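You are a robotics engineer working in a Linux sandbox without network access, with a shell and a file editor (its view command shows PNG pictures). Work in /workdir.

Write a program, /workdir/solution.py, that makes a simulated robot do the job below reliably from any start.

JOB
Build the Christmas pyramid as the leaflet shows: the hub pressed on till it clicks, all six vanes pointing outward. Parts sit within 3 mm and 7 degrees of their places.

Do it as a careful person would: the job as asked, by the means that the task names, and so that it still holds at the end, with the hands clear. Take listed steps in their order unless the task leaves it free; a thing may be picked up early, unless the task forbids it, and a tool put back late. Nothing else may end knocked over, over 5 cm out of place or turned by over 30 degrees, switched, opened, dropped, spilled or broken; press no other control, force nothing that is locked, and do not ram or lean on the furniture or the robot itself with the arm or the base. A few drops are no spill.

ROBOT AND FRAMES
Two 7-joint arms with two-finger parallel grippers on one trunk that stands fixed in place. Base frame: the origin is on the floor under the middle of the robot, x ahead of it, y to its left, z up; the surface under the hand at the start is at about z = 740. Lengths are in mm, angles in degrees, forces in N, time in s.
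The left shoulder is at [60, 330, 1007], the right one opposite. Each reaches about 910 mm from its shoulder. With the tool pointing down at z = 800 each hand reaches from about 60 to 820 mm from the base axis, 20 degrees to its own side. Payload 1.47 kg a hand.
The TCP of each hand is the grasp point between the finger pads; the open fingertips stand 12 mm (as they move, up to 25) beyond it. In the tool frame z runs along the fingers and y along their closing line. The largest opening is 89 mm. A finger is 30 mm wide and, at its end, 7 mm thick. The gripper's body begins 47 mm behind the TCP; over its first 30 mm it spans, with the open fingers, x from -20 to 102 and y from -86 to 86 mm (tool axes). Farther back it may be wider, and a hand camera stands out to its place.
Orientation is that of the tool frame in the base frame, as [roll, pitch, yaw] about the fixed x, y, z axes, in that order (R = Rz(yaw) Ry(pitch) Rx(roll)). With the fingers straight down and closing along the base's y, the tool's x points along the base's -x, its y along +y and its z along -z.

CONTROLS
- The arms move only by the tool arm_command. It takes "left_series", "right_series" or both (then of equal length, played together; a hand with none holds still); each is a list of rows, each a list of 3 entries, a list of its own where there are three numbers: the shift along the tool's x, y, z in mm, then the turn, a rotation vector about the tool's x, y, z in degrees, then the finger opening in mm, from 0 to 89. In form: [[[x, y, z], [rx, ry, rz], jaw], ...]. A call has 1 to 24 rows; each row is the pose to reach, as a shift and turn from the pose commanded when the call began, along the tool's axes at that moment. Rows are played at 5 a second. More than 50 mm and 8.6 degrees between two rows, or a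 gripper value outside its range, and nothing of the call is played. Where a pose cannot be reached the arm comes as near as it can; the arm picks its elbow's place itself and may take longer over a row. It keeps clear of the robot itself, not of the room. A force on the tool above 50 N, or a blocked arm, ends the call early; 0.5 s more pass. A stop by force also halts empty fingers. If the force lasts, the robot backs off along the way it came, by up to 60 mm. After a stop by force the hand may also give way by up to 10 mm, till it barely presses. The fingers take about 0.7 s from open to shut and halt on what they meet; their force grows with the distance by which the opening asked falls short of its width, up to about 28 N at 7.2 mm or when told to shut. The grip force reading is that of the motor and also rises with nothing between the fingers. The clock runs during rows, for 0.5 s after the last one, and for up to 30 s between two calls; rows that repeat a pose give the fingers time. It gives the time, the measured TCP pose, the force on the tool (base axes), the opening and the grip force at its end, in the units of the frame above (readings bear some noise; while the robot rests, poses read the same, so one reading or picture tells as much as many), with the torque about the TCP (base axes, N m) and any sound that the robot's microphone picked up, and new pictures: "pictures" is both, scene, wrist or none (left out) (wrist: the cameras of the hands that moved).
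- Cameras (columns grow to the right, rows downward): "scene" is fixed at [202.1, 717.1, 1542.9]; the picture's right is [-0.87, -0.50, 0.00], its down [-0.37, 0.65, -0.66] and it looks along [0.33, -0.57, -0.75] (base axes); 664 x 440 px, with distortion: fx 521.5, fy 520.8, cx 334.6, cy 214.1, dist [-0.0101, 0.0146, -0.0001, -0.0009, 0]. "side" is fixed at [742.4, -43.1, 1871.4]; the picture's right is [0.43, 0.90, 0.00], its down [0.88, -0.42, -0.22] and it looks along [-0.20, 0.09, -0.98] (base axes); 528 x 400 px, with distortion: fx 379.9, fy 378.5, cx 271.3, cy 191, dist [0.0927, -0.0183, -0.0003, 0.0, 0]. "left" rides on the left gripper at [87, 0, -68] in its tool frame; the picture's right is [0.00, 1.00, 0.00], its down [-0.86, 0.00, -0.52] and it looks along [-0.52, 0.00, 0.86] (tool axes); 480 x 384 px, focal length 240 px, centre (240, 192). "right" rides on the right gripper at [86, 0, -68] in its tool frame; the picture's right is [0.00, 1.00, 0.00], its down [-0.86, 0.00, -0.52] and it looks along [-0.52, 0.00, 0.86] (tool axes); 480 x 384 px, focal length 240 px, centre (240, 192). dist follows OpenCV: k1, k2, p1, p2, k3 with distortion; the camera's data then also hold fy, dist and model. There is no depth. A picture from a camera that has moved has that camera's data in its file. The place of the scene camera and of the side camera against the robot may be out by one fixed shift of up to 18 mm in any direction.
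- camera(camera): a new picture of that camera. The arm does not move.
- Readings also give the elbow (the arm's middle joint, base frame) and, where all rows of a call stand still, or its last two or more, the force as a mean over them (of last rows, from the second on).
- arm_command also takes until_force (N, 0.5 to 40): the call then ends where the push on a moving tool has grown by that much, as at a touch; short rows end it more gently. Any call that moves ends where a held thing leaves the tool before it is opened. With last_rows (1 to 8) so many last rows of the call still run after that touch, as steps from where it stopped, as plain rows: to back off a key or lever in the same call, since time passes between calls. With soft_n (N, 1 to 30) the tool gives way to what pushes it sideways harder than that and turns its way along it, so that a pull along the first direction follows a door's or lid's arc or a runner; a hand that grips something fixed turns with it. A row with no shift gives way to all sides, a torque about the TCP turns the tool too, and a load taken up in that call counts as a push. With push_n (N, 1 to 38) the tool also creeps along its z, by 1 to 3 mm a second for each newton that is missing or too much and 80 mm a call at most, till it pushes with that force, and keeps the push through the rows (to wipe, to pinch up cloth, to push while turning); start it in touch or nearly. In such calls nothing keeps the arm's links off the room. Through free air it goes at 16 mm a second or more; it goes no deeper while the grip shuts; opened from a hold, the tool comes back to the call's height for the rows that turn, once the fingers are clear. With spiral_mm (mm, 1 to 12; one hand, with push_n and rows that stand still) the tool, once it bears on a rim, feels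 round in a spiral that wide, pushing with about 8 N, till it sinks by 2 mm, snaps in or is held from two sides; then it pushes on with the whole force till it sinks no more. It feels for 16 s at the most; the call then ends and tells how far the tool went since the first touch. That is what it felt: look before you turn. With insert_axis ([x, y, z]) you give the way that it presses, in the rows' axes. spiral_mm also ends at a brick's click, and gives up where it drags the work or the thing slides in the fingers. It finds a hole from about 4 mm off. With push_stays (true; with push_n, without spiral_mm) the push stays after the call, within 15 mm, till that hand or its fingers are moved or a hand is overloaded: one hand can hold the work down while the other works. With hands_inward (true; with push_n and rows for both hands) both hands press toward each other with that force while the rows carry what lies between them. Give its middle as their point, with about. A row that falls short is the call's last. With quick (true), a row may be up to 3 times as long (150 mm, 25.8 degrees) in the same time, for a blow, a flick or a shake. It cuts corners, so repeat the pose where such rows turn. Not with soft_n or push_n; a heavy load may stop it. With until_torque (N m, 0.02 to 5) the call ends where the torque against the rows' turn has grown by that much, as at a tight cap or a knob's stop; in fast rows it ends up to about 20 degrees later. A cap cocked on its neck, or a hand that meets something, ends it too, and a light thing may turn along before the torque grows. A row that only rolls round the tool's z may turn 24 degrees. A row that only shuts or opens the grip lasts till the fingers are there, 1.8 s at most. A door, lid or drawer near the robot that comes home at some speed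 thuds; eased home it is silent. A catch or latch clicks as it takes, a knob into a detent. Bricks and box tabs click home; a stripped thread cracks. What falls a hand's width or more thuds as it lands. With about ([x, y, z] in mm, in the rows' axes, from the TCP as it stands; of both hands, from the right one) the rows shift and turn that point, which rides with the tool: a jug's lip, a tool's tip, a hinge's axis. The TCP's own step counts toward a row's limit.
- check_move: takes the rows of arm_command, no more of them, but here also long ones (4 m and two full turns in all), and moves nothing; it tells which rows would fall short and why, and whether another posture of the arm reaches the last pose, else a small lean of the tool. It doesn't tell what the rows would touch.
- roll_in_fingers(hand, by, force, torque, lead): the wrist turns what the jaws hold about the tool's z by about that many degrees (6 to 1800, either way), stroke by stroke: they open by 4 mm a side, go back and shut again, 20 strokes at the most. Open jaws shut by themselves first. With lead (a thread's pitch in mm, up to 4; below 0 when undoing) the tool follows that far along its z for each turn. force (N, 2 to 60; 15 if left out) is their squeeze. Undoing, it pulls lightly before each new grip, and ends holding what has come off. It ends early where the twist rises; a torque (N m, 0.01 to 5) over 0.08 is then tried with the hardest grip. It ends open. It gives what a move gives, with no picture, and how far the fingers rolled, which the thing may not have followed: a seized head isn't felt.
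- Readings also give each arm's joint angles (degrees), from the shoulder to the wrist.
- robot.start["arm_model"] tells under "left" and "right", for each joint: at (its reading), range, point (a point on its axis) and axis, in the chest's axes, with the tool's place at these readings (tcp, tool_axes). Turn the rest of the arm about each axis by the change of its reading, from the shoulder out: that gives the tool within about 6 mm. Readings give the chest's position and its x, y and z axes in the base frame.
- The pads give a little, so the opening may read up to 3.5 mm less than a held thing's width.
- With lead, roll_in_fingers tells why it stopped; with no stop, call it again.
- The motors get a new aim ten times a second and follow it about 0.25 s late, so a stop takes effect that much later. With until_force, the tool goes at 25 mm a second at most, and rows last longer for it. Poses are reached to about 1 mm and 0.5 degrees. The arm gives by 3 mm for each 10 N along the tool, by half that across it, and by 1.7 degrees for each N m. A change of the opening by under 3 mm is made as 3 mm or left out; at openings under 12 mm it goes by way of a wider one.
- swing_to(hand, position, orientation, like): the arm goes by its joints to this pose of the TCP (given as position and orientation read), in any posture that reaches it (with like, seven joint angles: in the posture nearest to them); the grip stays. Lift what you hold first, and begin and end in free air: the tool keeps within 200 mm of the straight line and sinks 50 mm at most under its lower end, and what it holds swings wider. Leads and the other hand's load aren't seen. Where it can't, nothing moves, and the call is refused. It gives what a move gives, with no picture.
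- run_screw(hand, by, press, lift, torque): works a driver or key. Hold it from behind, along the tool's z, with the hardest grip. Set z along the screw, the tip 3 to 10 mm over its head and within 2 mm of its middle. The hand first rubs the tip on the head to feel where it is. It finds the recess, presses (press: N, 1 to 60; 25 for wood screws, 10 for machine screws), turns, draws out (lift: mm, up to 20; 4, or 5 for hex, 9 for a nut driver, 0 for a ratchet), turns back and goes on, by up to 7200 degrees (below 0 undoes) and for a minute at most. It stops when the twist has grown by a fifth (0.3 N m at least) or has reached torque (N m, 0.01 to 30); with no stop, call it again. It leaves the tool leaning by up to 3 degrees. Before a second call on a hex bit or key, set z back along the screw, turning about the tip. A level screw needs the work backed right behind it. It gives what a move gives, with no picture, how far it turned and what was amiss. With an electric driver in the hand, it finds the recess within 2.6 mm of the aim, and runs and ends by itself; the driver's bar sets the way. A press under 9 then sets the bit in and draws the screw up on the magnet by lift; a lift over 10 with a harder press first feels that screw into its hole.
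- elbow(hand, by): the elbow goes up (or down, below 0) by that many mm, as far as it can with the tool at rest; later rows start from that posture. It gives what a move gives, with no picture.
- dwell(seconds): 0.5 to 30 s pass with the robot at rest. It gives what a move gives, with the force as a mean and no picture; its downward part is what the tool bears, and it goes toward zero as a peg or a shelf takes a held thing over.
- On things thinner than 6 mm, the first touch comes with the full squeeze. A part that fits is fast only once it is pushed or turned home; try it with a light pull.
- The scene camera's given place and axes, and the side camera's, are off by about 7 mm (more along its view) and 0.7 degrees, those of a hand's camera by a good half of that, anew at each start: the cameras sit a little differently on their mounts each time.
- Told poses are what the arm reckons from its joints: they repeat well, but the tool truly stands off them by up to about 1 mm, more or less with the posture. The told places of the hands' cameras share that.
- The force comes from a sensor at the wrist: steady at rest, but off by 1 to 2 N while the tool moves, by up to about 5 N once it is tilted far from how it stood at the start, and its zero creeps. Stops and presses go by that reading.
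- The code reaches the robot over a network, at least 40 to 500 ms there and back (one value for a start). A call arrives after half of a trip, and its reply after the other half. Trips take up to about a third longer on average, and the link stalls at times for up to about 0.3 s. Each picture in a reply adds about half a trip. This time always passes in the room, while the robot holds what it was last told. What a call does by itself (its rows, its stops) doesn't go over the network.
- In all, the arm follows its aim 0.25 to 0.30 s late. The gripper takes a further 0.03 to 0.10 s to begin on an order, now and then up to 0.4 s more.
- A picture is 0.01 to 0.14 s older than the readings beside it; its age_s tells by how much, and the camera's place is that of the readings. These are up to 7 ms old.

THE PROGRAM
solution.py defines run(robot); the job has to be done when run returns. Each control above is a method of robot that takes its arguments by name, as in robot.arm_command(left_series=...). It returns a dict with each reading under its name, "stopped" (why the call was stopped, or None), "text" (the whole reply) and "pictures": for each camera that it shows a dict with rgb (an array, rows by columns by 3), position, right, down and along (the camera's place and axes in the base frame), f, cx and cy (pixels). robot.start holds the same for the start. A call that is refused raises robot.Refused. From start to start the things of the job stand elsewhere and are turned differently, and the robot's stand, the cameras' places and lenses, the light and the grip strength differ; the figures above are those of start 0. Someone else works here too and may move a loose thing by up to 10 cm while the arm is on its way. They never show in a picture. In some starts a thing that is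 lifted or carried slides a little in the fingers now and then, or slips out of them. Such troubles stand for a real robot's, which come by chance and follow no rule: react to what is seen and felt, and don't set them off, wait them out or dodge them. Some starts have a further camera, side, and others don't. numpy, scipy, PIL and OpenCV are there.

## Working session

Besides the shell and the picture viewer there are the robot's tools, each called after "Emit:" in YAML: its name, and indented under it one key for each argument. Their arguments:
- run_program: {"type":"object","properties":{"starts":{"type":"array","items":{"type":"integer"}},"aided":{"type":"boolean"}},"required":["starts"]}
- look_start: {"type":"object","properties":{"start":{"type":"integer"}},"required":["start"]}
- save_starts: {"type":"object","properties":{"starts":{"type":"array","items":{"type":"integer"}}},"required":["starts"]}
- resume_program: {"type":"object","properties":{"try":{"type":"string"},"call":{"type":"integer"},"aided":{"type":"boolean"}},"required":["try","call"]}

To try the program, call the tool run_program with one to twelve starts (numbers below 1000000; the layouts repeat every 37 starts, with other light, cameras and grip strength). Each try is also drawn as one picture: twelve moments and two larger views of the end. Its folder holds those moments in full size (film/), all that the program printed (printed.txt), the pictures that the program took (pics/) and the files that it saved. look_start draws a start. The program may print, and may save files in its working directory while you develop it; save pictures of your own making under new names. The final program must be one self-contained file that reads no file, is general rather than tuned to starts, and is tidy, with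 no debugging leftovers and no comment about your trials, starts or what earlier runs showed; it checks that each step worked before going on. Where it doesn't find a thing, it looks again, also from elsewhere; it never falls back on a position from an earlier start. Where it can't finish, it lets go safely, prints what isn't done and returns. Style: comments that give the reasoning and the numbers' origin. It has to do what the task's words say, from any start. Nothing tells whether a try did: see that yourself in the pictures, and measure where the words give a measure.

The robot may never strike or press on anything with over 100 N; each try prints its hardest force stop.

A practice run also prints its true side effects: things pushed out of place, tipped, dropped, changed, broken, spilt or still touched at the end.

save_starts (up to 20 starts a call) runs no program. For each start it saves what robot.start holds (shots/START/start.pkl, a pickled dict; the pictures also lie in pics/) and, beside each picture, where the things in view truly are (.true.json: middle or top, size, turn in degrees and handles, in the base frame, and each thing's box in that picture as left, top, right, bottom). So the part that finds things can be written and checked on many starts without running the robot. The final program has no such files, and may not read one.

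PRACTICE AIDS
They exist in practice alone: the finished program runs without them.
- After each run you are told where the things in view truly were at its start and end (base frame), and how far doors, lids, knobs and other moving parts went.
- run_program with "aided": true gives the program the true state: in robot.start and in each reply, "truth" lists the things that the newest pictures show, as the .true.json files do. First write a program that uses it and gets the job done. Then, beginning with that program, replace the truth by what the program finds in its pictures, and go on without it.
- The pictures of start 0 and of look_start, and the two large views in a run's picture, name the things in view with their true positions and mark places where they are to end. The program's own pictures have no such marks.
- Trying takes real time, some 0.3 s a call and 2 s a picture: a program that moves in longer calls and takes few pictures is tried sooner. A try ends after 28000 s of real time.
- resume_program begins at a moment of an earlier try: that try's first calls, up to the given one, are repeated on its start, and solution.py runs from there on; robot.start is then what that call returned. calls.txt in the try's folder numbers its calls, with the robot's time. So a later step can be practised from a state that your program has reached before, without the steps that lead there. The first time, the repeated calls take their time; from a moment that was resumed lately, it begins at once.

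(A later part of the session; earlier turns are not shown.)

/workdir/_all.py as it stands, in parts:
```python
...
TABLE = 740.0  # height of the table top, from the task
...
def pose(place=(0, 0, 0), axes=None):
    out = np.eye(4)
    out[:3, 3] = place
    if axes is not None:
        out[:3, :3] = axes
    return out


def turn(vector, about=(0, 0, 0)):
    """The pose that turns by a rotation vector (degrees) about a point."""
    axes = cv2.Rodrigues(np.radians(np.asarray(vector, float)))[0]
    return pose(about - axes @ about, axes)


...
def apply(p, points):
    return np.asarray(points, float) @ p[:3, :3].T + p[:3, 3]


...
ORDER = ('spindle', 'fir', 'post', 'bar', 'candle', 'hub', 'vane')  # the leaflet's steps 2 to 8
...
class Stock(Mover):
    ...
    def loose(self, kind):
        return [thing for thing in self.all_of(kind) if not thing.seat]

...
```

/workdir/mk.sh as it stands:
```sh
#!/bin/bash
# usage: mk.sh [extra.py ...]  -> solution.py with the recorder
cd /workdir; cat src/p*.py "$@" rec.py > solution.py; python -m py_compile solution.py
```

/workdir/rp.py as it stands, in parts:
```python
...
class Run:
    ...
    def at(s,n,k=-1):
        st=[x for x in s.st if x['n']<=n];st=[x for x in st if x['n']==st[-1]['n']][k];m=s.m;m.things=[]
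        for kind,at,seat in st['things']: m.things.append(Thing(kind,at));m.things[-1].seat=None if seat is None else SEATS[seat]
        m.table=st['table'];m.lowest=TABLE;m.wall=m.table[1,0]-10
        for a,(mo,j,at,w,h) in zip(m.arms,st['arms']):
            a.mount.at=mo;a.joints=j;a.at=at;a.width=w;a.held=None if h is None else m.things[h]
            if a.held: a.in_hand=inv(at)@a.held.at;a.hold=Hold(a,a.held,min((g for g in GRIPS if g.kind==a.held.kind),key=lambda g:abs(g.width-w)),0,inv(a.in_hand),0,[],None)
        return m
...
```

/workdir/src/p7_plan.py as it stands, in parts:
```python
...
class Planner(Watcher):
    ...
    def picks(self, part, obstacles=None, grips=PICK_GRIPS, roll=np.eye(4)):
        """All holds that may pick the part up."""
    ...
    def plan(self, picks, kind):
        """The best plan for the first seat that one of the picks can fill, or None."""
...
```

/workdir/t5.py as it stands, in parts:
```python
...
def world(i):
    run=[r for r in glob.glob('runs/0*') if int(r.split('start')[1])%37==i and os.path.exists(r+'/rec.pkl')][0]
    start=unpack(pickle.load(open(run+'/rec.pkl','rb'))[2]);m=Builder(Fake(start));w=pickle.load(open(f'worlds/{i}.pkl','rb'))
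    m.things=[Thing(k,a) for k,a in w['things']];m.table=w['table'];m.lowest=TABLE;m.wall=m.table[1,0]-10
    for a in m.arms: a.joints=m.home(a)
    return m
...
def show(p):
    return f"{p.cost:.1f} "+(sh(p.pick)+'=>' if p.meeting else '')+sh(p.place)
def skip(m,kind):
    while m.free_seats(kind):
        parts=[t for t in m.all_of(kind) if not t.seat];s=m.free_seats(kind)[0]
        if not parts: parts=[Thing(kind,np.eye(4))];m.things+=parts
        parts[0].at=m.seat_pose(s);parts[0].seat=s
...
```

```bash
cd /workdir; grep -n "def skip" -A8 fuzz.py t5.py | head -30; cat > q17.py <<'E'
from fuzz import *
for L in (0,2,4,5,6,7):
    m=world(L)
    for kk in ORDER[:ORDER.index('bar')]: skip(m,kk)
    b=m.loose('bar')[0];at=b.at@turn(90*X,b.shape.middle);b.at=pose((TABLE-apply(at,b.shape.points)[:,2].min())*Z)@at
    t=time.time();p=m.plan(m.picks(b),'bar');print(L,p and show(p),'%.1f'%(time.time()-t),flush=True)
E
export OMP_NUM_THREADS=1 OPENBLAS_NUM_THREADS=1; (python q17.py &  python smoke.py 3 9t; wait)
```

```text
t5.py:12:def skip(m,kind):
t5.py-13-    while m.free_seats(kind):
t5.py-14-        parts=[t for t in m.all_of(kind) if not t.seat];s=m.free_seats(kind)[0]
t5.py-15-        if not parts: parts=[Thing(kind,np.eye(4))];m.things+=parts
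t5.py-16-        parts[0].at=m.seat_pose(s);parts[0].seat=s
t5.py-17-if __name__=='__main__':
t5.py-18-  for i in map(int,sys.argv[2:]):
t5.py-19-    m=world(i)
t5.py-20-    for kind in ORDER:
0 3.5 rw16l0t1(1.3,0.2)=>lw28l0t0(0.0,0.5) 1.7
2 3.5 lw16l0t0(1.3,0.1)=>rw28l0t0(0.0,0.5) 0.3
4 3.5 rw16l0t0(1.3,0.2)=>lw28l15t15(0.0,0.5) 0.4
5 3.5 lw16l0t3(1.3,0.2)=>rw28l0t0(0.0,0.5) 0.2
6 3.6 lw16l0t1(1.3,0.2)=>rw28l15t15(0.0,0.5) 0.6
7 3.6 rw16l15t15(1.4,0.2)=>lw28l0t0(0.0,0.5) 0.2
3 True [] t 1662 cpu 92 drag [-25.   0.   0.] lw20l-30t30(0.2,0.9)|search [] [620.01  12.95 760.9 ]/workdir/_all.py:1368: UserWarning: Gimbal lock detected. Setting third angle to zero since it is not possible to uniquely determine all angles.
  if not self.sweep(arm, leg, goal if leg is way[-1] else None, 3 if attempt else 1):
/workdir/_all.py:1149: UserWarning: Gimbal lock detected. Setting third angle to zero since it is not possible to uniquely determine all angles.
  self.read(self.robot.swing_to(
/workdir/smoke.py:11: UserWarning: Gimbal lock detected. Setting third angle to zero since it is not possible to uniquely determine all angles.
  r=super().arm_command(**k);m=s.m
Traceback (most recent call last):
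  File "/workdir/smoke.py", line 25, in <module>
    m,s=prepare(int(i.rstrip('tv')));s.clicks='t' not in i;t0=time.time();out=[]
        ~~~~~~~^^^^^^^^^^^^^^^^^^^^^
  File "/workdir/smoke.py", line 20, in prepare
    m=world(i);s=Sim(m.robot.start);s.m=m;m.robot=s
  File "/workdir/t5.py", line 5, in world
    start=unpack(pickle.load(open(run+'/rec.pkl','rb'))[2]);m=Builder(Fake(start));w=pickle.load(open(f'worlds/{i}.pkl','rb'))
                                                                                                 ~~~~^^^^^^^^^^^^^^^^^^^^^^^^
FileNotFoundError: [Errno 2] No such file or directory: 'worlds/9.pkl'
```

```bash
cd /workdir; ./mk.sh; rm -rf /tmp/src_023; cp -r src /tmp/src_023; cat lg.sh ov.sh; tail -5 solution.py
```

```text
#!/bin/bash
# lg.sh run from to
awk -v a=${2:-0} -v b=${3:-99999} '$1>=a && $1<=b' /workdir/runs/$1/log.txt | grep -v -E "^[0-9]+ \[" | sed -E 's/stopped in row [0-9]+ \((left|right) hand\): the force on the tool changed.*/touch/' | cut -c1-130
#!/bin/bash
# overview of a run: steps and mishaps
for r in "$@"; do echo "== $r"; grep -E "^[0-9]+ (spindle|fir|post|bar|candle|hub|vane) t=|MISHAP|SLID|lower to|lay_down|seated merit" runs/$r/log.txt | sed -E 's/^([0-9]+) (spindle|fir|post|bar|candle|hub|vane) t=.*(=>).*/\1:\2=>/; s/^([0-9]+) (spindle|fir|post|bar|candle|hub|vane) t=.*/\1:\2/; s/.*lower to.*/./; s/.*SLID.*/S/; s/.*seated merit ([0-9.]+).*/(\1)/; s/^([0-9]+) MISHAP (the )?/\1![/; s/(\![^|]*)$/\1]/; s/.*lay_down.*/LAY/' | tr '\n' ' ' | sed -E 's/\. /./g' | cut -c1-${W:-700}; echo; done
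            s.t = r.get('t', s.t); s.put((name, k, r)); return r
        return call
_run = run
def run(robot):
    _run(Recorder(robot))
```

Emit:
run_program:
  starts: [100,101,102,103,104,105,106,107,108,109,110,111]

```text
start 100: the program ran to its end; ended at 1906 s after 1275 calls; force stops 0; side effects: none; picture: runs/023_start100/film.png
truly, at the start (base frame, mm): pyramid base middle [673.0, 0.0, 760.0], turned 175.0 degrees; platter spindle middle [649.0, 238.0, 838.0], turned -84.0 degrees; little fir middle [373.0, 48.0, 770.0], turned 167.0 degrees; little fir middle [470.0, 50.0, 770.0], turned 6.0 degrees; little fir middle [417.0, 360.0, 751.0], turned 8.0 degrees; turned post middle [563.0, 229.0, 822.0], turned -84.0 degrees; turned post middle [570.0, 169.0, 822.0], turned -84.0 degrees; red bridge bar middle [440.0, -99.0, 748.0], turned -120.0 degrees; red candle middle [447.0, 276.0, 781.0], turned -84.0 degrees; red candle middle [454.0, 217.0, 781.0], turned -84.0 degrees; red candle middle [460.0, 157.0, 781.0], turned -84.0 degrees; red candle middle [502.0, 282.0, 781.0], turned -84.0 degrees; wooden vane middle [725.0, -187.0, 749.0], turned -91.0 degrees; wooden vane middle [438.0, -235.0, 749.0], turned 5.0 degrees; wooden vane middle [520.0, -38.0, 749.0], turned 84.0 degrees; wooden vane middle [774.0, -430.0, 749.0], turned -141.0 degrees
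truly, at the end (base frame, mm): pyramid base middle [673.0, 0.0, 760.0], turned 175.0 degrees; platter spindle middle [673.0, 0.0, 839.0], turned 173.0 degrees; little fir middle [677.0, 32.0, 801.0], turned -85.0 degrees; little fir middle [699.0, -20.0, 801.0], turned -128.0 degrees; little fir middle [643.0, -13.0, 801.0], turned 12.0 degrees; turned post middle [599.0, 7.0, 824.0], turned -171.0 degrees; turned post middle [747.0, -7.0, 824.0], turned -106.0 degrees; red bridge bar middle [673.0, 0.0, 892.0], turned -6.0 degrees; red candle middle [731.0, -70.0, 802.0], turned -120.0 degrees; red candle middle [615.0, 70.0, 802.0], turned -102.0 degrees; red candle middle [743.0, 58.0, 802.0], turned 27.0 degrees; red candle middle [603.0, -58.0, 802.0], turned 136.0 degrees; wooden vane middle [612.0, 5.0, 956.0], turned 175.0 degrees; wooden vane middle [699.0, -56.0, 956.0], turned -65.0 degrees; wooden vane middle [708.0, 50.0, 956.0], turned 55.0 degrees; wooden vane middle [648.0, 55.0, 956.0], turned 115.0 degrees
Trying again: the post is not in its seat.
Trying again: the candle is not in its seat.
The pyramid is built.

start 101: the program ran to its end; ended at 1590 s after 1095 calls; force stops 0; side effects: none; picture: runs/023_start101/film.png
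truly, at the start (base frame, mm): pyramid base middle [497.0, -35.0, 760.0], turned -91.0 degrees; platter spindle middle [536.0, 306.0, 833.0], turned -123.0 degrees; little fir middle [356.0, 350.0, 770.0], turned -58.0 degrees; little fir middle [332.0, 74.0, 770.0], turned 31.0 degrees; little fir middle [633.0, -72.0, 770.0], turned -26.0 degrees; turned post middle [473.0, 210.0, 822.0], turned -90.0 degrees; turned post middle [473.0, 150.0, 822.0], turned -90.0 degrees; red bridge bar middle [329.0, -75.0, 748.0], turned -87.0 degrees; red candle middle [363.0, 270.0, 781.0], turned -90.0 degrees; red candle middle [363.0, 210.0, 781.0], turned -90.0 degrees; red candle middle [363.0, 150.0, 781.0], turned -90.0 degrees; red candle middle [418.0, 270.0, 781.0], turned -90.0 degrees; wooden vane middle [424.0, -200.0, 760.0], turned -148.0 degrees; wooden vane middle [518.0, -257.0, 768.0], turned -90.0 degrees; wooden vane middle [629.0, -453.0, 749.0], turned -110.0 degrees; wooden vane middle [396.0, -407.0, 749.0], turned 63.0 degrees
truly, at the end (base frame, mm): pyramid base middle [497.0, -35.0, 760.0], turned -91.0 degrees; platter spindle middle [497.0, -35.0, 839.0], turned -150.0 degrees; little fir middle [480.0, -64.0, 801.0], turned 166.0 degrees; little fir middle [530.0, -36.0, 801.0], turned -27.0 degrees; little fir middle [481.0, -7.0, 801.0], turned -21.0 degrees; turned post middle [495.0, -109.0, 824.0], turned -175.0 degrees; turned post middle [499.0, 39.0, 824.0], turned -95.0 degrees; red bridge bar middle [497.0, -35.0, 892.0], turned -92.0 degrees; red candle middle [434.0, 31.0, 802.0], turned 82.0 degrees; red candle middle [559.0, -100.0, 802.0], turned -77.0 degrees; red candle middle [563.0, 27.0, 802.0], turned -84.0 degrees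; red candle middle [432.0, -98.0, 802.0], turned -124.0 degrees; wooden vane middle [550.0, -67.0, 956.0], turned -31.0 degrees; wooden vane middle [550.0, -6.0, 956.0], turned 29.0 degrees; wooden vane middle [498.0, 25.0, 956.0], turned 89.0 degrees; wooden vane middle [443.0, -65.0, 956.0], turned -151.0 degrees
The pyramid is built.

start 102: the program ran to its end; ended at 1498 s after 1096 calls; force stops 0; side effects: none; picture: runs/023_start102/film.png
truly, at the start (base frame, mm): pyramid base middle [693.0, -92.0, 760.0], turned -2.0 degrees; platter spindle middle [735.0, 365.0, 833.0], turned 135.0 degrees; little fir middle [828.0, -16.0, 770.0], turned -24.0 degrees; little fir middle [642.0, 35.0, 770.0], turned 109.0 degrees; little fir middle [585.0, 87.0, 770.0], turned -58.0 degrees; turned post middle [669.0, 254.0, 822.0], turned -101.0 degrees; turned post middle [657.0, 195.0, 822.0], turned -101.0 degrees; red bridge bar middle [520.0, -69.0, 748.0], turned -92.0 degrees; red candle middle [573.0, 334.0, 781.0], turned -101.0 degrees; red candle middle [561.0, 275.0, 781.0], turned -101.0 degrees; red candle middle [549.0, 217.0, 781.0], turned -101.0 degrees; red candle middle [626.0, 324.0, 781.0], turned -101.0 degrees; wooden vane middle [494.0, -288.0, 749.0], turned 163.0 degrees; wooden vane middle [880.0, -299.0, 749.0], turned 106.0 degrees; wooden vane middle [827.0, -149.0, 749.0], turned 77.0 degrees; wooden vane middle [644.0, -404.0, 768.0], turned -87.0 degrees
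truly, at the end (base frame, mm): pyramid base middle [693.0, -92.0, 760.0], turned -2.0 degrees; platter spindle middle [693.0, -92.0, 839.0], turned 178.0 degrees; little fir middle [664.0, -107.0, 801.0], turned 35.0 degrees; little fir middle [695.0, -59.0, 801.0], turned 105.0 degrees; little fir middle [721.0, -110.0, 801.0], turned -100.0 degrees; turned post middle [619.0, -90.0, 824.0], turned -49.0 degrees; turned post middle [767.0, -94.0, 824.0], turned -165.0 degrees; red bridge bar middle [694.0, -92.0, 892.0], turned -2.0 degrees; red candle middle [759.0, -30.0, 802.0], turned -13.0 degrees; red candle middle [627.0, -154.0, 802.0], turned -144.0 degrees; red candle middle [755.0, -158.0, 802.0], turned -65.0 degrees; red candle middle [631.0, -26.0, 802.0], turned -130.0 degrees; wooden vane middle [633.0, -87.0, 956.0], turned 176.0 degrees; wooden vane middle [660.0, -143.0, 956.0], turned -124.0 degrees; wooden vane middle [667.0, -37.0, 956.0], turned 116.0 degrees; wooden vane middle [729.0, -41.0, 956.0], turned 56.0 degrees
The pyramid is built.

start 103: the program ran to its end; ended at 1695 s after 1102 calls; force stops 0; side effects: none; picture: runs/023_start103/film.png
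truly, at the start (base frame, mm): pyramid base middle [584.0, 59.0, 760.0], turned 178.0 degrees; platter spindle middle [657.0, 344.0, 833.0], turned 99.0 degrees; little fir middle [330.0, 200.0, 770.0], turned -122.0 degrees; little fir middle [729.0, 85.0, 770.0], turned -124.0 degrees; little fir middle [475.0, 406.0, 751.0], turned -33.0 degrees; turned post middle [514.0, 270.0, 822.0], turned -91.0 degrees; turned post middle [512.0, 210.0, 822.0], turned -91.0 degrees; red bridge bar middle [390.0, 69.0, 748.0], turned 67.0 degrees; red candle middle [405.0, 332.0, 781.0], turned -91.0 degrees; red candle middle [404.0, 272.0, 781.0], turned -91.0 degrees; red candle middle [402.0, 213.0, 781.0], turned -91.0 degrees; red candle middle [460.0, 331.0, 781.0], turned -91.0 degrees; wooden vane middle [666.0, -143.0, 749.0], turned -32.0 degrees; wooden vane middle [799.0, -249.0, 749.0], turned 46.0 degrees; wooden vane middle [405.0, -367.0, 749.0], turned -140.0 degrees; wooden vane middle [370.0, -197.0, 749.0], turned -126.0 degrees
truly, at the end (base frame, mm): pyramid base middle [584.0, 59.0, 760.0], turned 178.0 degrees; platter spindle middle [584.0, 59.0, 839.0], turned 120.0 degrees; little fir middle [584.0, 26.0, 801.0], turned -140.0 degrees; little fir middle [613.0, 75.0, 801.0], turned -161.0 degrees; little fir middle [556.0, 75.0, 801.0], turned 20.0 degrees; turned post middle [510.0, 61.0, 824.0], turned -121.0 degrees; turned post middle [658.0, 57.0, 824.0], turned -130.0 degrees; red bridge bar middle [584.0, 59.0, 892.0], turned 178.0 degrees; red candle middle [518.0, -3.0, 802.0], turned 167.0 degrees; red candle middle [522.0, 125.0, 802.0], turned -22.0 degrees; red candle middle [646.0, -7.0, 802.0], turned -166.0 degrees; red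 candle middle [650.0, 121.0, 802.0], turned -54.0 degrees; wooden vane middle [553.0, 112.0, 956.0], turned 122.0 degrees; wooden vane middle [555.0, 5.0, 956.0], turned -119.0 degrees; wooden vane middle [523.0, 58.0, 956.0], turned -178.0 degrees; wooden vane middle [616.0, 7.0, 956.0], turned -58.0 degrees
Trying again: the fir is not in its seat.
The pyramid is built.

start 104: the program ran to its end; ended at 1403 s after 1080 calls; force stops 0; side effects: none; picture: runs/023_start104/film.png
truly, at the start (base frame, mm): pyramid base middle [641.0, 0.0, 760.0], turned -61.0 degrees; platter spindle middle [739.0, 428.0, 825.0], turned 49.0 degrees; little fir middle [405.0, 292.0, 770.0], turned -31.0 degrees; little fir middle [552.0, 417.0, 770.0], turned 177.0 degrees; little fir middle [433.0, 94.0, 770.0], turned 141.0 degrees; turned post middle [598.0, 262.0, 822.0], turned -83.0 degrees; turned post middle [605.0, 202.0, 822.0], turned -83.0 degrees; red bridge bar middle [434.0, -27.0, 748.0], turned -115.0 degrees; red candle middle [481.0, 308.0, 781.0], turned -83.0 degrees; red candle middle [489.0, 248.0, 781.0], turned -83.0 degrees; red candle middle [496.0, 189.0, 781.0], turned -83.0 degrees; red candle middle [536.0, 315.0, 781.0], turned -83.0 degrees; wooden vane middle [447.0, -362.0, 749.0], turned -155.0 degrees; wooden vane middle [745.0, -186.0, 749.0], turned 96.0 degrees; wooden vane middle [810.0, -289.0, 749.0], turned 124.0 degrees; wooden vane middle [657.0, -438.0, 750.0], turned -13.0 degrees
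truly, at the end (base frame, mm): pyramid base middle [641.0, 0.0, 760.0], turned -61.0 degrees; platter spindle middle [641.0, 0.0, 839.0], turned 0.0 degrees; little fir middle [641.0, -33.0, 801.0], turned -54.0 degrees; little fir middle [613.0, 16.0, 801.0], turned 110.0 degrees; little fir middle [670.0, 16.0, 801.0], turned -173.0 degrees; turned post middle [677.0, -65.0, 824.0], turned -167.0 degrees; turned post middle [605.0, 65.0, 824.0], turned -88.0 degrees; red bridge bar middle [641.0, 0.0, 892.0], turned -61.0 degrees; red candle middle [554.0, 25.0, 802.0], turned -147.0 degrees; red candle middle [728.0, -26.0, 802.0], turned 24.0 degrees; red candle middle [616.0, -87.0, 802.0], turned 90.0 degrees; red candle middle [667.0, 86.0, 802.0], turned -70.0 degrees; wooden vane middle [610.0, 53.0, 956.0], turned 121.0 degrees; wooden vane middle [580.0, 0.0, 956.0], turned -179.0 degrees; wooden vane middle [611.0, -53.0, 956.0], turned -119.0 degrees; wooden vane middle [671.0, 54.0, 956.0], turned 61.0 degrees
The pyramid is built.

start 105: the program ran to its end; ended at 1799 s after 1127 calls; force stops 0; side effects: none; picture: runs/023_start105/film.png
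truly, at the start (base frame, mm): pyramid base middle [684.0, -17.0, 760.0], turned -109.0 degrees; platter spindle middle [794.0, 255.0, 833.0], turned 169.0 degrees; little fir middle [558.0, 364.0, 770.0], turned 157.0 degrees; little fir middle [605.0, 355.0, 770.0], turned 152.0 degrees; little fir middle [422.0, 194.0, 751.0], turned 86.0 degrees; turned post middle [623.0, 210.0, 822.0], turned -90.0 degrees; turned post middle [623.0, 150.0, 822.0], turned -90.0 degrees; red bridge bar middle [500.0, -7.0, 748.0], turned 109.0 degrees; red candle middle [513.0, 270.0, 781.0], turned -90.0 degrees; red candle middle [513.0, 210.0, 781.0], turned -90.0 degrees; red candle middle [513.0, 150.0, 781.0], turned -90.0 degrees; red candle middle [568.0, 270.0, 781.0], turned -90.0 degrees; wooden vane middle [740.0, -227.0, 760.0], turned -97.0 degrees; wooden vane middle [668.0, -257.0, 768.0], turned -90.0 degrees; wooden vane middle [503.0, -439.0, 749.0], turned -48.0 degrees; wooden vane middle [469.0, -306.0, 749.0], turned -153.0 degrees
truly, at the end (base frame, mm): pyramid base middle [640.0, -19.0, 760.0], turned -107.0 degrees; platter spindle middle [640.0, -19.0, 839.0], turned -166.0 degrees; little fir middle [632.0, 13.0, 801.0], turned -132.0 degrees; little fir middle [616.0, -42.0, 801.0], turned 45.0 degrees; little fir middle [671.0, -28.0, 801.0], turned -80.0 degrees; turned post middle [618.0, -90.0, 824.0], turned -155.0 degrees; turned post middle [661.0, 52.0, 824.0], turned -136.0 degrees; red bridge bar middle [641.0, -19.0, 892.0], turned 73.0 degrees; red candle middle [597.0, 61.0, 802.0], turned 151.0 degrees; red candle middle [682.0, -98.0, 802.0], turned 36.0 degrees; red candle middle [719.0, 24.0, 802.0], turned 87.0 degrees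; red candle middle [560.0, -62.0, 802.0], turned -117.0 degrees; wooden vane middle [667.0, 36.0, 956.0], turned 64.0 degrees; wooden vane middle [701.0, -15.0, 956.0], turned 4.0 degrees; wooden vane middle [613.0, -74.0, 956.0], turned -116.0 degrees; wooden vane middle [606.0, 32.0, 956.0], turned 124.0 degrees
The pyramid is built.

start 106: the program ran to its end; ended at 1386 s after 1082 calls; force stops 0; side effects: none; picture: runs/023_start106/film.png
truly, at the start (base frame, mm): pyramid base middle [657.0, 31.0, 760.0], turned -177.0 degrees; platter spindle middle [726.0, 402.0, 833.0], turned -59.0 degrees; little fir middle [495.0, 140.0, 770.0], turned 118.0 degrees; little fir middle [729.0, 207.0, 770.0], turned 79.0 degrees; little fir middle [651.0, 164.0, 770.0], turned -141.0 degrees; turned post middle [589.0, 346.0, 822.0], turned -87.0 degrees; turned post middle [593.0, 286.0, 822.0], turned -87.0 degrees; red bridge bar middle [466.0, 6.0, 748.0], turned -81.0 degrees; red candle middle [476.0, 399.0, 781.0], turned -87.0 degrees; red candle middle [479.0, 339.0, 781.0], turned -87.0 degrees; red candle middle [483.0, 279.0, 781.0], turned -87.0 degrees; red candle middle [531.0, 402.0, 781.0], turned -87.0 degrees; wooden vane middle [603.0, -157.0, 768.0], turned -90.0 degrees; wooden vane middle [556.0, -363.0, 749.0], turned 88.0 degrees; wooden vane middle [769.0, -223.0, 760.0], turned 153.0 degrees; wooden vane middle [503.0, -309.0, 749.0], turned -57.0 degrees
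truly, at the end (base frame, mm): pyramid base middle [657.0, 31.0, 760.0], turned -177.0 degrees; platter spindle middle [658.0, 31.0, 839.0], turned -115.0 degrees; little fir middle [660.0, -2.0, 801.0], turned 93.0 degrees; little fir middle [628.0, 45.0, 801.0], turned 142.0 degrees; little fir middle [684.0, 49.0, 801.0], turned -136.0 degrees; turned post middle [731.0, 34.0, 824.0], turned -54.0 degrees; turned post middle [584.0, 27.0, 824.0], turned -124.0 degrees; red bridge bar middle [658.0, 30.0, 892.0], turned -177.0 degrees; red candle middle [590.0, 91.0, 802.0], turned 10.0 degrees; red candle middle [718.0, 98.0, 802.0], turned -44.0 degrees; red candle middle [725.0, -30.0, 802.0], turned -144.0 degrees; red candle middle [596.0, -36.0, 802.0], turned 74.0 degrees; wooden vane middle [719.0, 36.0, 956.0], turned 5.0 degrees; wooden vane middle [684.0, 86.0, 956.0], turned 65.0 degrees; wooden vane middle [693.0, -20.0, 956.0], turned -55.0 degrees; wooden vane middle [633.0, -25.0, 956.0], turned -115.0 degrees
The pyramid is built.

start 107: the program ran to its end; ended at 1602 s after 1001 calls; force stops 0; side effects: none; picture: runs/023_start107/film.png
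truly, at the start (base frame, mm): pyramid base middle [553.0, -64.0, 760.0], turned -84.0 degrees; platter spindle middle [429.0, 383.0, 833.0], turned -102.0 degrees; little fir middle [631.0, 364.0, 770.0], turned 93.0 degrees; little fir middle [445.0, 80.0, 770.0], turned -174.0 degrees; little fir middle [362.0, 140.0, 770.0], turned 80.0 degrees; turned post middle [558.0, 205.0, 822.0], turned -91.0 degrees; turned post middle [558.0, 145.0, 822.0], turned -91.0 degrees; red bridge bar middle [407.0, -45.0, 748.0], turned 80.0 degrees; red candle middle [449.0, 266.0, 781.0], turned -91.0 degrees; red candle middle [448.0, 206.0, 781.0], turned -91.0 degrees; red candle middle [448.0, 146.0, 781.0], turned -91.0 degrees; red candle middle [504.0, 266.0, 781.0], turned -91.0 degrees; wooden vane middle [533.0, -230.0, 760.0], turned -6.0 degrees; wooden vane middle [783.0, -258.0, 749.0], turned 99.0 degrees; wooden vane middle [703.0, -116.0, 749.0], turned 115.0 degrees; wooden vane middle [420.0, -324.0, 749.0], turned -162.0 degrees
truly, at the end (base frame, mm): pyramid base middle [554.0, -64.0, 760.0], turned -84.0 degrees; platter spindle middle [553.0, -64.0, 839.0], turned 96.0 degrees; little fir middle [534.0, -38.0, 801.0], turned 175.0 degrees; little fir middle [540.0, -94.0, 801.0], turned 107.0 degrees; little fir middle [586.0, -61.0, 801.0], turned 51.0 degrees; turned post middle [546.0, 10.0, 824.0], turned -105.0 degrees; turned post middle [561.0, -138.0, 824.0], turned -114.0 degrees; red bridge bar middle [554.0, -64.0, 892.0], turned 96.0 degrees; red candle middle [484.0, -7.0, 802.0], turned 170.0 degrees; red candle middle [611.0, 6.0, 802.0], turned -79.0 degrees; red candle middle [624.0, -121.0, 802.0], turned -43.0 degrees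; red candle middle [496.0, -134.0, 802.0], turned 112.0 degrees; wooden vane middle [604.0, -30.0, 956.0], turned 34.0 degrees; wooden vane middle [503.0, -99.0, 956.0], turned -146.0 degrees; wooden vane middle [498.0, -38.0, 956.0], turned 154.0 degrees; wooden vane middle [549.0, -3.0, 956.0], turned 94.0 degrees
The pyramid is built.

start 108: the program ran to its end; ended at 1524 s after 1118 calls; force stops 0; side effects: none; picture: runs/023_start108/film.png
truly, at the start (base frame, mm): pyramid base middle [691.0, -48.0, 760.0], turned 65.0 degrees; platter spindle middle [782.0, 277.0, 833.0], turned -125.0 degrees; little fir middle [541.0, 359.0, 770.0], turned 67.0 degrees; little fir middle [440.0, 233.0, 770.0], turned -141.0 degrees; little fir middle [648.0, 390.0, 770.0], turned 45.0 degrees; turned post middle [643.0, 204.0, 822.0], turned -99.0 degrees; turned post middle [634.0, 145.0, 822.0], turned -99.0 degrees; red bridge bar middle [491.0, -69.0, 748.0], turned 73.0 degrees; red candle middle [544.0, 281.0, 781.0], turned -99.0 degrees; red candle middle [534.0, 222.0, 781.0], turned -99.0 degrees; red candle middle [525.0, 162.0, 781.0], turned -99.0 degrees; red candle middle [598.0, 272.0, 781.0], turned -99.0 degrees; wooden vane middle [802.0, -233.0, 749.0], turned 96.0 degrees; wooden vane middle [452.0, -319.0, 749.0], turned 88.0 degrees; wooden vane middle [733.0, -257.0, 768.0], turned -90.0 degrees; wooden vane middle [500.0, -434.0, 749.0], turned -109.0 degrees
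truly, at the end (base frame, mm): pyramid base middle [663.0, -41.0, 760.0], turned 75.0 degrees; platter spindle middle [663.0, -41.0, 839.0], turned -44.0 degrees; little fir middle [641.0, -65.0, 801.0], turned -57.0 degrees; little fir middle [695.0, -49.0, 801.0], turned -19.0 degrees; little fir middle [654.0, -10.0, 801.0], turned 31.0 degrees; turned post middle [644.0, -113.0, 824.0], turned 3.0 degrees; turned post middle [683.0, 30.0, 824.0], turned 111.0 degrees; red bridge bar middle [664.0, -41.0, 892.0], turned 75.0 degrees; red candle middle [585.0, -86.0, 802.0], turned 99.0 degrees; red candle middle [618.0, 38.0, 802.0], turned 118.0 degrees; red candle middle [708.0, -120.0, 802.0], turned -116.0 degrees; red candle middle [742.0, 3.0, 802.0], turned -94.0 degrees; wooden vane middle [605.0, -57.0, 956.0], turned -165.0 degrees; wooden vane middle [649.0, -100.0, 956.0], turned -105.0 degrees; wooden vane middle [707.0, -84.0, 956.0], turned -45.0 degrees; wooden vane middle [679.0, 18.0, 956.0], turned 75.0 degrees
Trying again: the bar has slid in the fingers.
The pyramid is built.

start 109: the program ran to its end; ended at 2261 s after 1297 calls; force stops 0; side effects: none; picture: runs/023_start109/film.png
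truly, at the start (base frame, mm): pyramid base middle [626.0, 36.0, 760.0], turned -82.0 degrees; platter spindle middle [678.0, 415.0, 833.0], turned 158.0 degrees; little fir middle [587.0, 450.0, 770.0], turned 89.0 degrees; little fir middle [394.0, 382.0, 770.0], turned 180.0 degrees; little fir middle [466.0, 455.0, 751.0], turned 7.0 degrees; turned post middle [573.0, 310.0, 822.0], turned -90.0 degrees; turned post middle [573.0, 250.0, 822.0], turned -90.0 degrees; red bridge bar middle [430.0, 66.0, 748.0], turned 77.0 degrees; red candle middle [463.0, 370.0, 781.0], turned -90.0 degrees; red candle middle [463.0, 310.0, 781.0], turned -90.0 degrees; red candle middle [463.0, 250.0, 781.0], turned -90.0 degrees; red candle middle [518.0, 370.0, 781.0], turned -90.0 degrees; wooden vane middle [504.0, -153.0, 760.0], turned 16.0 degrees; wooden vane middle [593.0, -190.0, 768.0], turned -93.0 degrees; wooden vane middle [869.0, -209.0, 749.0], turned 6.0 degrees; wooden vane middle [427.0, -245.0, 749.0], turned -92.0 degrees
truly, at the end (base frame, mm): pyramid base middle [626.0, 35.0, 760.0], turned -82.0 degrees; platter spindle middle [626.0, 35.0, 839.0], turned 95.0 degrees; little fir middle [659.0, 38.0, 801.0], turned -138.0 degrees; little fir middle [612.0, 6.0, 801.0], turned 34.0 degrees; little fir middle [608.0, 62.0, 801.0], turned 154.0 degrees; turned post middle [637.0, -38.0, 824.0], turned 129.0 degrees; turned post middle [616.0, 108.0, 824.0], turned -105.0 degrees; red bridge bar middle [627.0, 35.0, 892.0], turned 98.0 degrees; red candle middle [554.0, 90.0, 802.0], turned 164.0 degrees; red candle middle [572.0, -37.0, 802.0], turned 124.0 degrees; red candle middle [699.0, -19.0, 802.0], turned -95.0 degrees; red candle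 middle [681.0, 107.0, 802.0], turned -43.0 degrees; wooden vane middle [686.0, 45.0, 956.0], turned 9.0 degrees; wooden vane middle [665.0, -12.0, 956.0], turned -51.0 degrees; wooden vane middle [566.0, 25.0, 956.0], turned -171.0 degrees; wooden vane middle [587.0, 83.0, 956.0], turned 129.0 degrees
Trying again: something is no longer where it was.
Trying again: something is no longer where it was.
Trying again: something is no longer where it was.
Trying again: something is no longer where it was.
Trying again: something is no longer where it was.
Trying again: something is no longer where it was.
Trying again: something is no longer where it was.
Trying again: something is no longer where it was.
The pyramid is built.

start 110: the program ran to its end; ended at 1829 s after 1199 calls; force stops 0; side effects: none; picture: runs/023_start110/film.png
truly, at the start (base frame, mm): pyramid base middle [461.0, -74.0, 760.0], turned 88.0 degrees; platter spindle middle [530.0, 150.0, 838.0], turned -87.0 degrees; little fir middle [389.0, 286.0, 770.0], turned -74.0 degrees; little fir middle [572.0, 332.0, 770.0], turned -140.0 degrees; little fir middle [237.0, 192.0, 770.0], turned 153.0 degrees; turned post middle [443.0, 146.0, 822.0], turned -87.0 degrees; turned post middle [446.0, 86.0, 822.0], turned -87.0 degrees; red bridge bar middle [244.0, -33.0, 748.0], turned -84.0 degrees; red candle middle [330.0, 201.0, 781.0], turned -87.0 degrees; red candle middle [333.0, 141.0, 781.0], turned -87.0 degrees; red candle middle [336.0, 81.0, 781.0], turned -87.0 degrees; red candle middle [385.0, 203.0, 781.0], turned -87.0 degrees; wooden vane middle [362.0, -216.0, 749.0], turned 169.0 degrees; wooden vane middle [544.0, -228.0, 749.0], turned -34.0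 degrees; wooden vane middle [267.0, -383.0, 749.0], turned -145.0 degrees; wooden vane middle [266.0, -463.0, 749.0], turned 33.0 degrees
truly, at the end (base frame, mm): pyramid base middle [461.0, -74.0, 760.0], turned 88.0 degrees; platter spindle middle [461.0, -74.0, 839.0], turned -154.0 degrees; little fir middle [447.0, -45.0, 801.0], turned -144.0 degrees; little fir middle [443.0, -101.0, 801.0], turned 51.0 degrees; little fir middle [494.0, -76.0, 801.0], turned 111.0 degrees; turned post middle [458.0, -148.0, 824.0], turned -123.0 degrees; turned post middle [464.0, 0.0, 824.0], turned -100.0 degrees; red bridge bar middle [461.0, -74.0, 892.0], turned -92.0 degrees; red candle middle [395.0, -136.0, 802.0], turned -105.0 degrees; red candle middle [399.0, -8.0, 802.0], turned 53.0 degrees; red candle middle [527.0, -13.0, 802.0], turned -43.0 degrees; red candle middle [522.0, -140.0, 802.0], turned -87.0 degrees; wooden vane middle [455.0, -13.0, 956.0], turned 95.0 degrees; wooden vane middle [405.0, -48.0, 956.0], turned 155.0 degrees; wooden vane middle [411.0, -109.0, 956.0], turned -145.0 degrees; wooden vane middle [466.0, -135.0, 956.0], turned -85.0 degrees
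Trying again: the fingers missed the vane.
Trying again: the vane could not be brought to a seat as it was held.
The pyramid is built.

start 111: the program ran to its end; ended at 1949 s after 1187 calls; force stops 1, the hardest at 50 N; side effects: none; picture: runs/023_start111/film.png
truly, at the start (base frame, mm): pyramid base middle [608.0, 77.0, 760.0], turned -94.0 degrees; platter spindle middle [617.0, 450.0, 833.0], turned -9.0 degrees; little fir middle [476.0, 123.0, 770.0], turned 63.0 degrees; little fir middle [627.0, 206.0, 751.0], turned 178.0 degrees; little fir middle [432.0, 195.0, 770.0], turned -3.0 degrees; turned post middle [527.0, 342.0, 822.0], turned -94.0 degrees; turned post middle [523.0, 282.0, 822.0], turned -94.0 degrees; red bridge bar middle [423.0, 50.0, 748.0], turned -90.0 degrees; red candle middle [422.0, 410.0, 781.0], turned -94.0 degrees; red candle middle [418.0, 350.0, 781.0], turned -94.0 degrees; red candle middle [413.0, 290.0, 781.0], turned -94.0 degrees; red candle middle [477.0, 406.0, 781.0], turned -94.0 degrees; wooden vane middle [426.0, -116.0, 749.0], turned 72.0 degrees; wooden vane middle [368.0, -41.0, 749.0], turned 84.0 degrees; wooden vane middle [635.0, -110.0, 760.0], turned -129.0 degrees; wooden vane middle [585.0, -360.0, 760.0], turned 28.0 degrees
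truly, at the end (base frame, mm): pyramid base middle [608.0, 77.0, 760.0], turned -94.0 degrees; platter spindle middle [608.0, 78.0, 839.0], turned -35.0 degrees; little fir middle [641.0, 75.0, 801.0], turned 179.0 degrees; little fir middle [589.0, 50.0, 801.0], turned -42.0 degrees; little fir middle [594.0, 107.0, 801.0], turned -121.0 degrees; turned post middle [613.0, 151.0, 824.0], turned -116.0 degrees; turned post middle [603.0, 4.0, 824.0], turned -51.0 degrees; red bridge bar middle [608.0, 77.0, 892.0], turned -94.0 degrees; red candle middle [540.0, 18.0, 802.0], turned 113.0 degrees; red candle middle [668.0, 9.0, 802.0], turned -18.0 degrees; red candle middle [549.0, 145.0, 802.0], turned 121.0 degrees; red candle middle [676.0, 137.0, 802.0], turned -94.0 degrees; wooden vane middle [602.0, 17.0, 956.0], turned -96.0 degrees; wooden vane middle [553.0, 53.0, 956.0], turned -156.0 degrees; wooden vane middle [615.0, 139.0, 956.0], turned 84.0 degrees; wooden vane middle [664.0, 103.0, 956.0], turned 24.0 degrees
Trying again: the fir could not be brought to a seat as it was held.
Trying again: the fir is not in its seat.
The pyramid is built.
```

```bash
cd /workdir; ./ov.sh 023_start100 023_start103 023_start109 023_start110 023_start111; for r in 100 103 111; do grep -n "MISHAP" runs/023_start$r/log.txt; done; grep -h "review\|MISHAP\|search\|found;" runs/023_start109/log.txt | head -24; grep -n -i "50 N\|above" runs/023_start111/log.txt | head -3
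```

```text
== 023_start100
37:spindle .(0.97) 85:fir .(0.90) 132:fir .(0.83) 183:fir=> ..(0.84) 259:post .(0.74) (0.84) 322![post is not in its seat] 336:post .(0.87) 385:bar ..(0.94) 454:candle .(0.82) 504:candle .(0.80) (0.82) 578![candle is not in its seat] .(0.77) 662:candle .(0.84) 715:candle .(0.83) 769:hub .(0.95) (0.96) 851:vane .(0.78) 892:vane=> .(0.82) 978:vane 985:vane .(0.84) 1029:vane=> 1041:vane=> 1046:vane .(0.70) 1112:vane .(0.85) 1183:vane 1187:vane S .(0.78) 

== 023_start103
38:spindle .(0.92) 82:fir .(0.79) 131:fir .(0.77) 184:fir .(0.86) (0.92) 236![fir is not in its seat] 250:post .(0.92) 307:post .(0.91) 357:bar ..(0.92) 426:candle .(0.83) 475:candle .(0.85) 524:candle .(0.85) 565:candle .(0.85) 613:hub .(0.94) 673:vane .(0.84) 722:vane .(0.86) 814:vane=> .(0.70) 888:vane .(0.93) 931:vane=> .(0.82) 1009:vane=> .(0.84) 

== 023_start109
66:spindle .(0.93) 113:fir .(0.89) 157:fir .(0.82) 201:fir=> .(0.66) 271:post .(0.92) 322:post ..(0.87) 380:bar ..(0.86) 443:candle .(0.90) 491:candle .(0.84) 541:candle .(0.80) 592:candle .(0.85) 643:hub .(0.93) 700:vane .(0.79) 756:vane .(0.75) 800:vane=> .(0.72) 872:vane 892![something is no longer where it was] 920![something is no longer where it was] 947![something is no longer where it was] 975![something is no longer where it was] 1002![something is no longer where it was] 1028![something is no longer where it was] 1056![something is no longer where it was] 1083![something is no longer where it was] .(0.83) 1134:vane=> .(0.87) 1205:vane=> .(0.77) 

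== 023_start110
39:spindle .(0.93) 88:fir .(0.87) 133:fir .(0.80) 189:fir .(0.88) 233:post .(0.80) 275:post .(0.88) 325:bar ..(0.90) 390:candle .(0.84) 440:candle .(0.84) 494:candle .(0.85) 542:candle .(0.86) 594:hub .(0.88) 656:vane .(0.88) 706:vane=> .(0.71) 863:vane=> .(0.82) 941:vane=> .(0.81) 1016:vane .(0.83) 1054:vane 1071![fingers missed the vane] 1071:vane 1074:vane LAY 1096![vane could not be brought to a seat as it was held] 1096:vane=> .(0.81) 

== 023_start111
37:spindle .(0.93) 81:fir .(0.87) 129:fir ..(0.79) 184:fir LAY 208![fir could not be brought to a seat as it was held] 208:fir ..S (0.84) (0.90) 288![fir is not in its seat] 303:post .(0.91) 352:post .(0.94) 407:bar ..(0.92) 479:candle .(0.83) 528:candle .(0.82) 583:candle ...(0.86) 649:candle .(0.84) 699:hub .(0.97) (0.96) 786:vane .(0.94) 839:vane .(0.80) 884:vane=> .(0.88) 975:vane .(0.82) 1017:vane=> .(0.81) 1093:vane=> .(0.78) 

103:322 MISHAP the post is not in its seat
186:578 MISHAP the candle is not in its seat
77:236 MISHAP the fir is not in its seat
72:208 MISHAP the fir could not be brought to a seat as it was held
98:288 MISHAP the fir is not in its seat
38 search ['vane'] None
66 found; missing []
892 review fir support 0.23 length 79
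892 MISHAP something is no longer where it was
893 search [] [622. 66.72 801.42]
909 found; missing []
920 review fir support 0.22 length 79
920 MISHAP something is no longer where it was
921 search [] [622.41 66.69 801.42]
936 found; missing []
947 review fir support 0.17 length 72
947 MISHAP something is no longer where it was
948 search [] [622.16 67.01 801.42]
964 found; missing []
975 review fir support 0.16 length 80
975 MISHAP something is no longer where it was
976 search [] [622.51 67.23 801.42]
991 found; missing []
1002 review fir support 0.16 length 86
1002 MISHAP something is no longer where it was
1003 search [] [622.54 67.4 801.42]
1017 found; missing []
1028 review fir support 0.24 length 79
1028 MISHAP something is no longer where it was
284:782 ! l stopped in row 4 (left hand): the force on the tool passed its limit at 50 N (the readings snap
```

```bash
cd /workdir; ./lg.sh 023_start100 295 336; echo; ./lg.sh 023_start100 545 590; echo; ./lg.sh 023_start103 215 240; echo;  ./lg.sh 023_start111 245 290; echo; ./lg.sh 023_start111 740 790
```

```text
297 work [0.92 0.73] unsure 0.34 0.11 slip [ 0.8 -0. -0.2 -0.2 -0.3 0.1] h 37.2
297 line_up off [ 1.7 -0.1 12.2] [ 0.1 -0.3 -0. ]
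302 work [0.92 0.67] unsure 0.37 0.10 slip [ 0.9 -0.1 -0.4 -0.2 -0.3 0.1] h 25.4
302 line_up off [-0. 0.5 5.9] [0.2 0.2 0. ]
305 lower to -2.0 got -2.0 [ 1.1 -1.3 -0.1]
308 work [0.86 0.48] unsure 0.54 0.11 slip [ 0.6 0.5 -0.6 -1. -0.5 0.6] h -1.4
313 seated merit 0.74 [ 1.2 1.1 -4.1] [ 0.5 -0.4 -0. ]
322 seated merit 0.84 [ 0.8 -0. -4.4] [-0.2 0.2 0. ]
322 MISHAP the post is not in its seat
322 search ['post'] [745.51 -8.53 819.84]
336 refind base 0.80 3778 [2.4 0.3]
336 rotor 0.90 -> 0.90 2523 [5.4 1.6]
336 found; missing []
336 post t=536 cpu 89 0.9 lw21l-15t15(0.0,0.1)-lw21l-15t15(0.0,0.7) [563. 229. 822.] tilt 0

551 peeks 2
555 work [0.87 0.83] unsure 0.26 0.15 slip [ 0.2 0.1 -0.7 -0.1 0.6 0. ] h 34.0
555 line_up off [ 1.6 -1.4 12. ] [-0. -0. -0.]
560 work [0.87 0.74] unsure 0.27 0.14 slip [ 0.2 0.1 -0.7 -0.1 0.5 -0. ] h 22.4
560 line_up off [0.2 0.6 5.9] [-0.1 -0.1 0. ]
563 lower to -2.0 got -2.6 [ 0.5 -0.2 0.1]
566 work [0.76 0.66] unsure 0.58 0.19 slip [ 0.3 0.2 -0.7 -0.3 0.7 0.1] h -2.4
571 seated merit 0.80 [ 0.5 -0.1 -4. ] [ 0.1 -0. -0. ]
578 seated merit 0.82 [ 0.6 -0.1 -3.1] [ 0.4 -0.3 -0. ]
578 MISHAP the candle is not in its seat
578 search ['candle'] [730.02 -70.61 799.08]

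217 work [0.92 0.74] unsure 0.35 0.22 slip [ 0.1 -0. -0.6 0. -0.4 0. ] h 17.9
217 line_up off [-0.5 -0.3 5.4] [-0.3 -0. -0. ]
220 lower to -2.0 got -1.5 [0.1 0.9 1.5]
223 work [0.86 0.77] unsure 0.40 0.85 slip [ 0.1 -0. -0.6 0. -0.5 -0.1] h 0.5
228 seated merit 0.86 [-5.4 -3.6 -0.3] [-0.3 -0.3 0. ]
236 seated merit 0.92 [-4.4 -2.7 0. ] [-0.1 -0.3 0. ]
236 MISHAP the fir is not in its seat
236 search ['fir'] [555.96 74.91 801.2 ]

248 work [0.91 0.76] unsure 0.29 0.18 slip [-0.1 -0.1 -0.6 0. -0.1 -0.2] h 29.7
248 line_up off [-2.9 -1.3 11.7] [0.2 0.8 0. ]
253 work [0.92 0.8 ] unsure 0.28 0.17 slip [-0. -0.1 -0.6 -0. -0.3 -0.1] h 17.7
253 line_up off [-0.1 1. 5.2] [-0.1 -0. -0. ]
256 ! r touch
256 lower to -2.0 got 5.0 [-0.1 -0.1 -0.5]
259 work [0.9 0.68] unsure 0.37 0.62 slip [-0.1 0. -1. -0. -1.3 0.5] h 6.6
260 line_up off [-0.3 0. -1.7] [-1.2 -3.7 0. ]
264 lower to -2.0 got -0.9 [-1.5 -1.5 2.3]
267 SLID 0.59 -> 0.79 [ 0.9 0. -0.8 -0. -3.7 -0. ]
267 work [0.88 0.79] unsure 0.34 0.78 slip [ 0.9 0. -0.8 -0. -3.7 -0. ] h 1.4
272 seated merit 0.84 [2.7 3.7 0.4] [-0.1 -0.3 -0. ]
288 seated merit 0.90 [ 3.4 5. -0.1] [ 0. -0. -0.]
288 MISHAP the fir is not in its seat
288 search ['fir'] [588.35 47.92 800.77]

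742 lower to -2.0 got 1.7 [-0.7 0.5 6.8]
745 work [0.88 0.78 0.96] unsure 0.10 0.49 slip [-0.1 0.1 -0.3 -0. 0. 0. ] h 1.9
745 push 0.0 [0. 0. 0.]
746 push 0.0 [0. 0.1 0.9]
747 push 0.1 [0.1 0.3 3.1]
748 push 0.2 [-0.1 0.4 3.8]
749 push 0.3 [-0.2 0.3 5.4]
750 push 0.4 [-0.2 0.2 7.4]
751 push 0.6 [0.1 0.6 8.6]
752 push 0.9 [0. 0.5 9.6]
753 push 1.1 [ 0.6 0.4 11.7]
754 push 2.3 [ 0.7 -0.2 11.7]
755 push 3.1 [ 0.6 0. 12. ]
756 push 4.9 [ 0.2 -0.1 12.2]
762 seated merit 0.97 [ 0.9 -0.4 2.7] [ 0.2 0.2 -0. ]
762 tamp lw15l0t0(0.7,0.0)
769 reach_in short 0.3 [-0.3 1.2 1.2]
769 push 0.0 [0. 0. 0.]
770 push 1.2 [ 0. -0.3 -0.3]
771 push 3.1 [ 0. -0.7 0. ]
772 push 3.2 [-0.1 -0.6 2.2]
773 push 3.2 [-0.1 -0.6 4.9]
774 push 3.2 [-0.4 -0.4 6.2]
775 push 3.2 [ 0.1 -0.4 8.7]
776 push 3.2 [-0.3 -0.5 10. ]
777 push 3.3 [-0.4 -0.5 12.3]
778 push 3.4 [-0.3 -0.4 13.2]
779 push 3.7 [-0.8 -0.3 14. ]
780 push 4.0 [-0.3 0. 15.9]
781 push 4.2 [ 0.2 -0.5 16.8]
782 ! l stopped in row 4 (left hand): the force on the tool passed its limit at 50 N (the readings snap
782 push 5.5 [-0.2 -0.5 4.8]
786 seated merit 0.96 [-0.1 -0.2 -0.3] [ 0. -0. -0.]
786 vane t=1286 cpu 172 1.7 lw9l10t51(0.2,0.5)-lw9l10t10(0.2,0.9) [ 585. -360. 761.] tilt 41
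```

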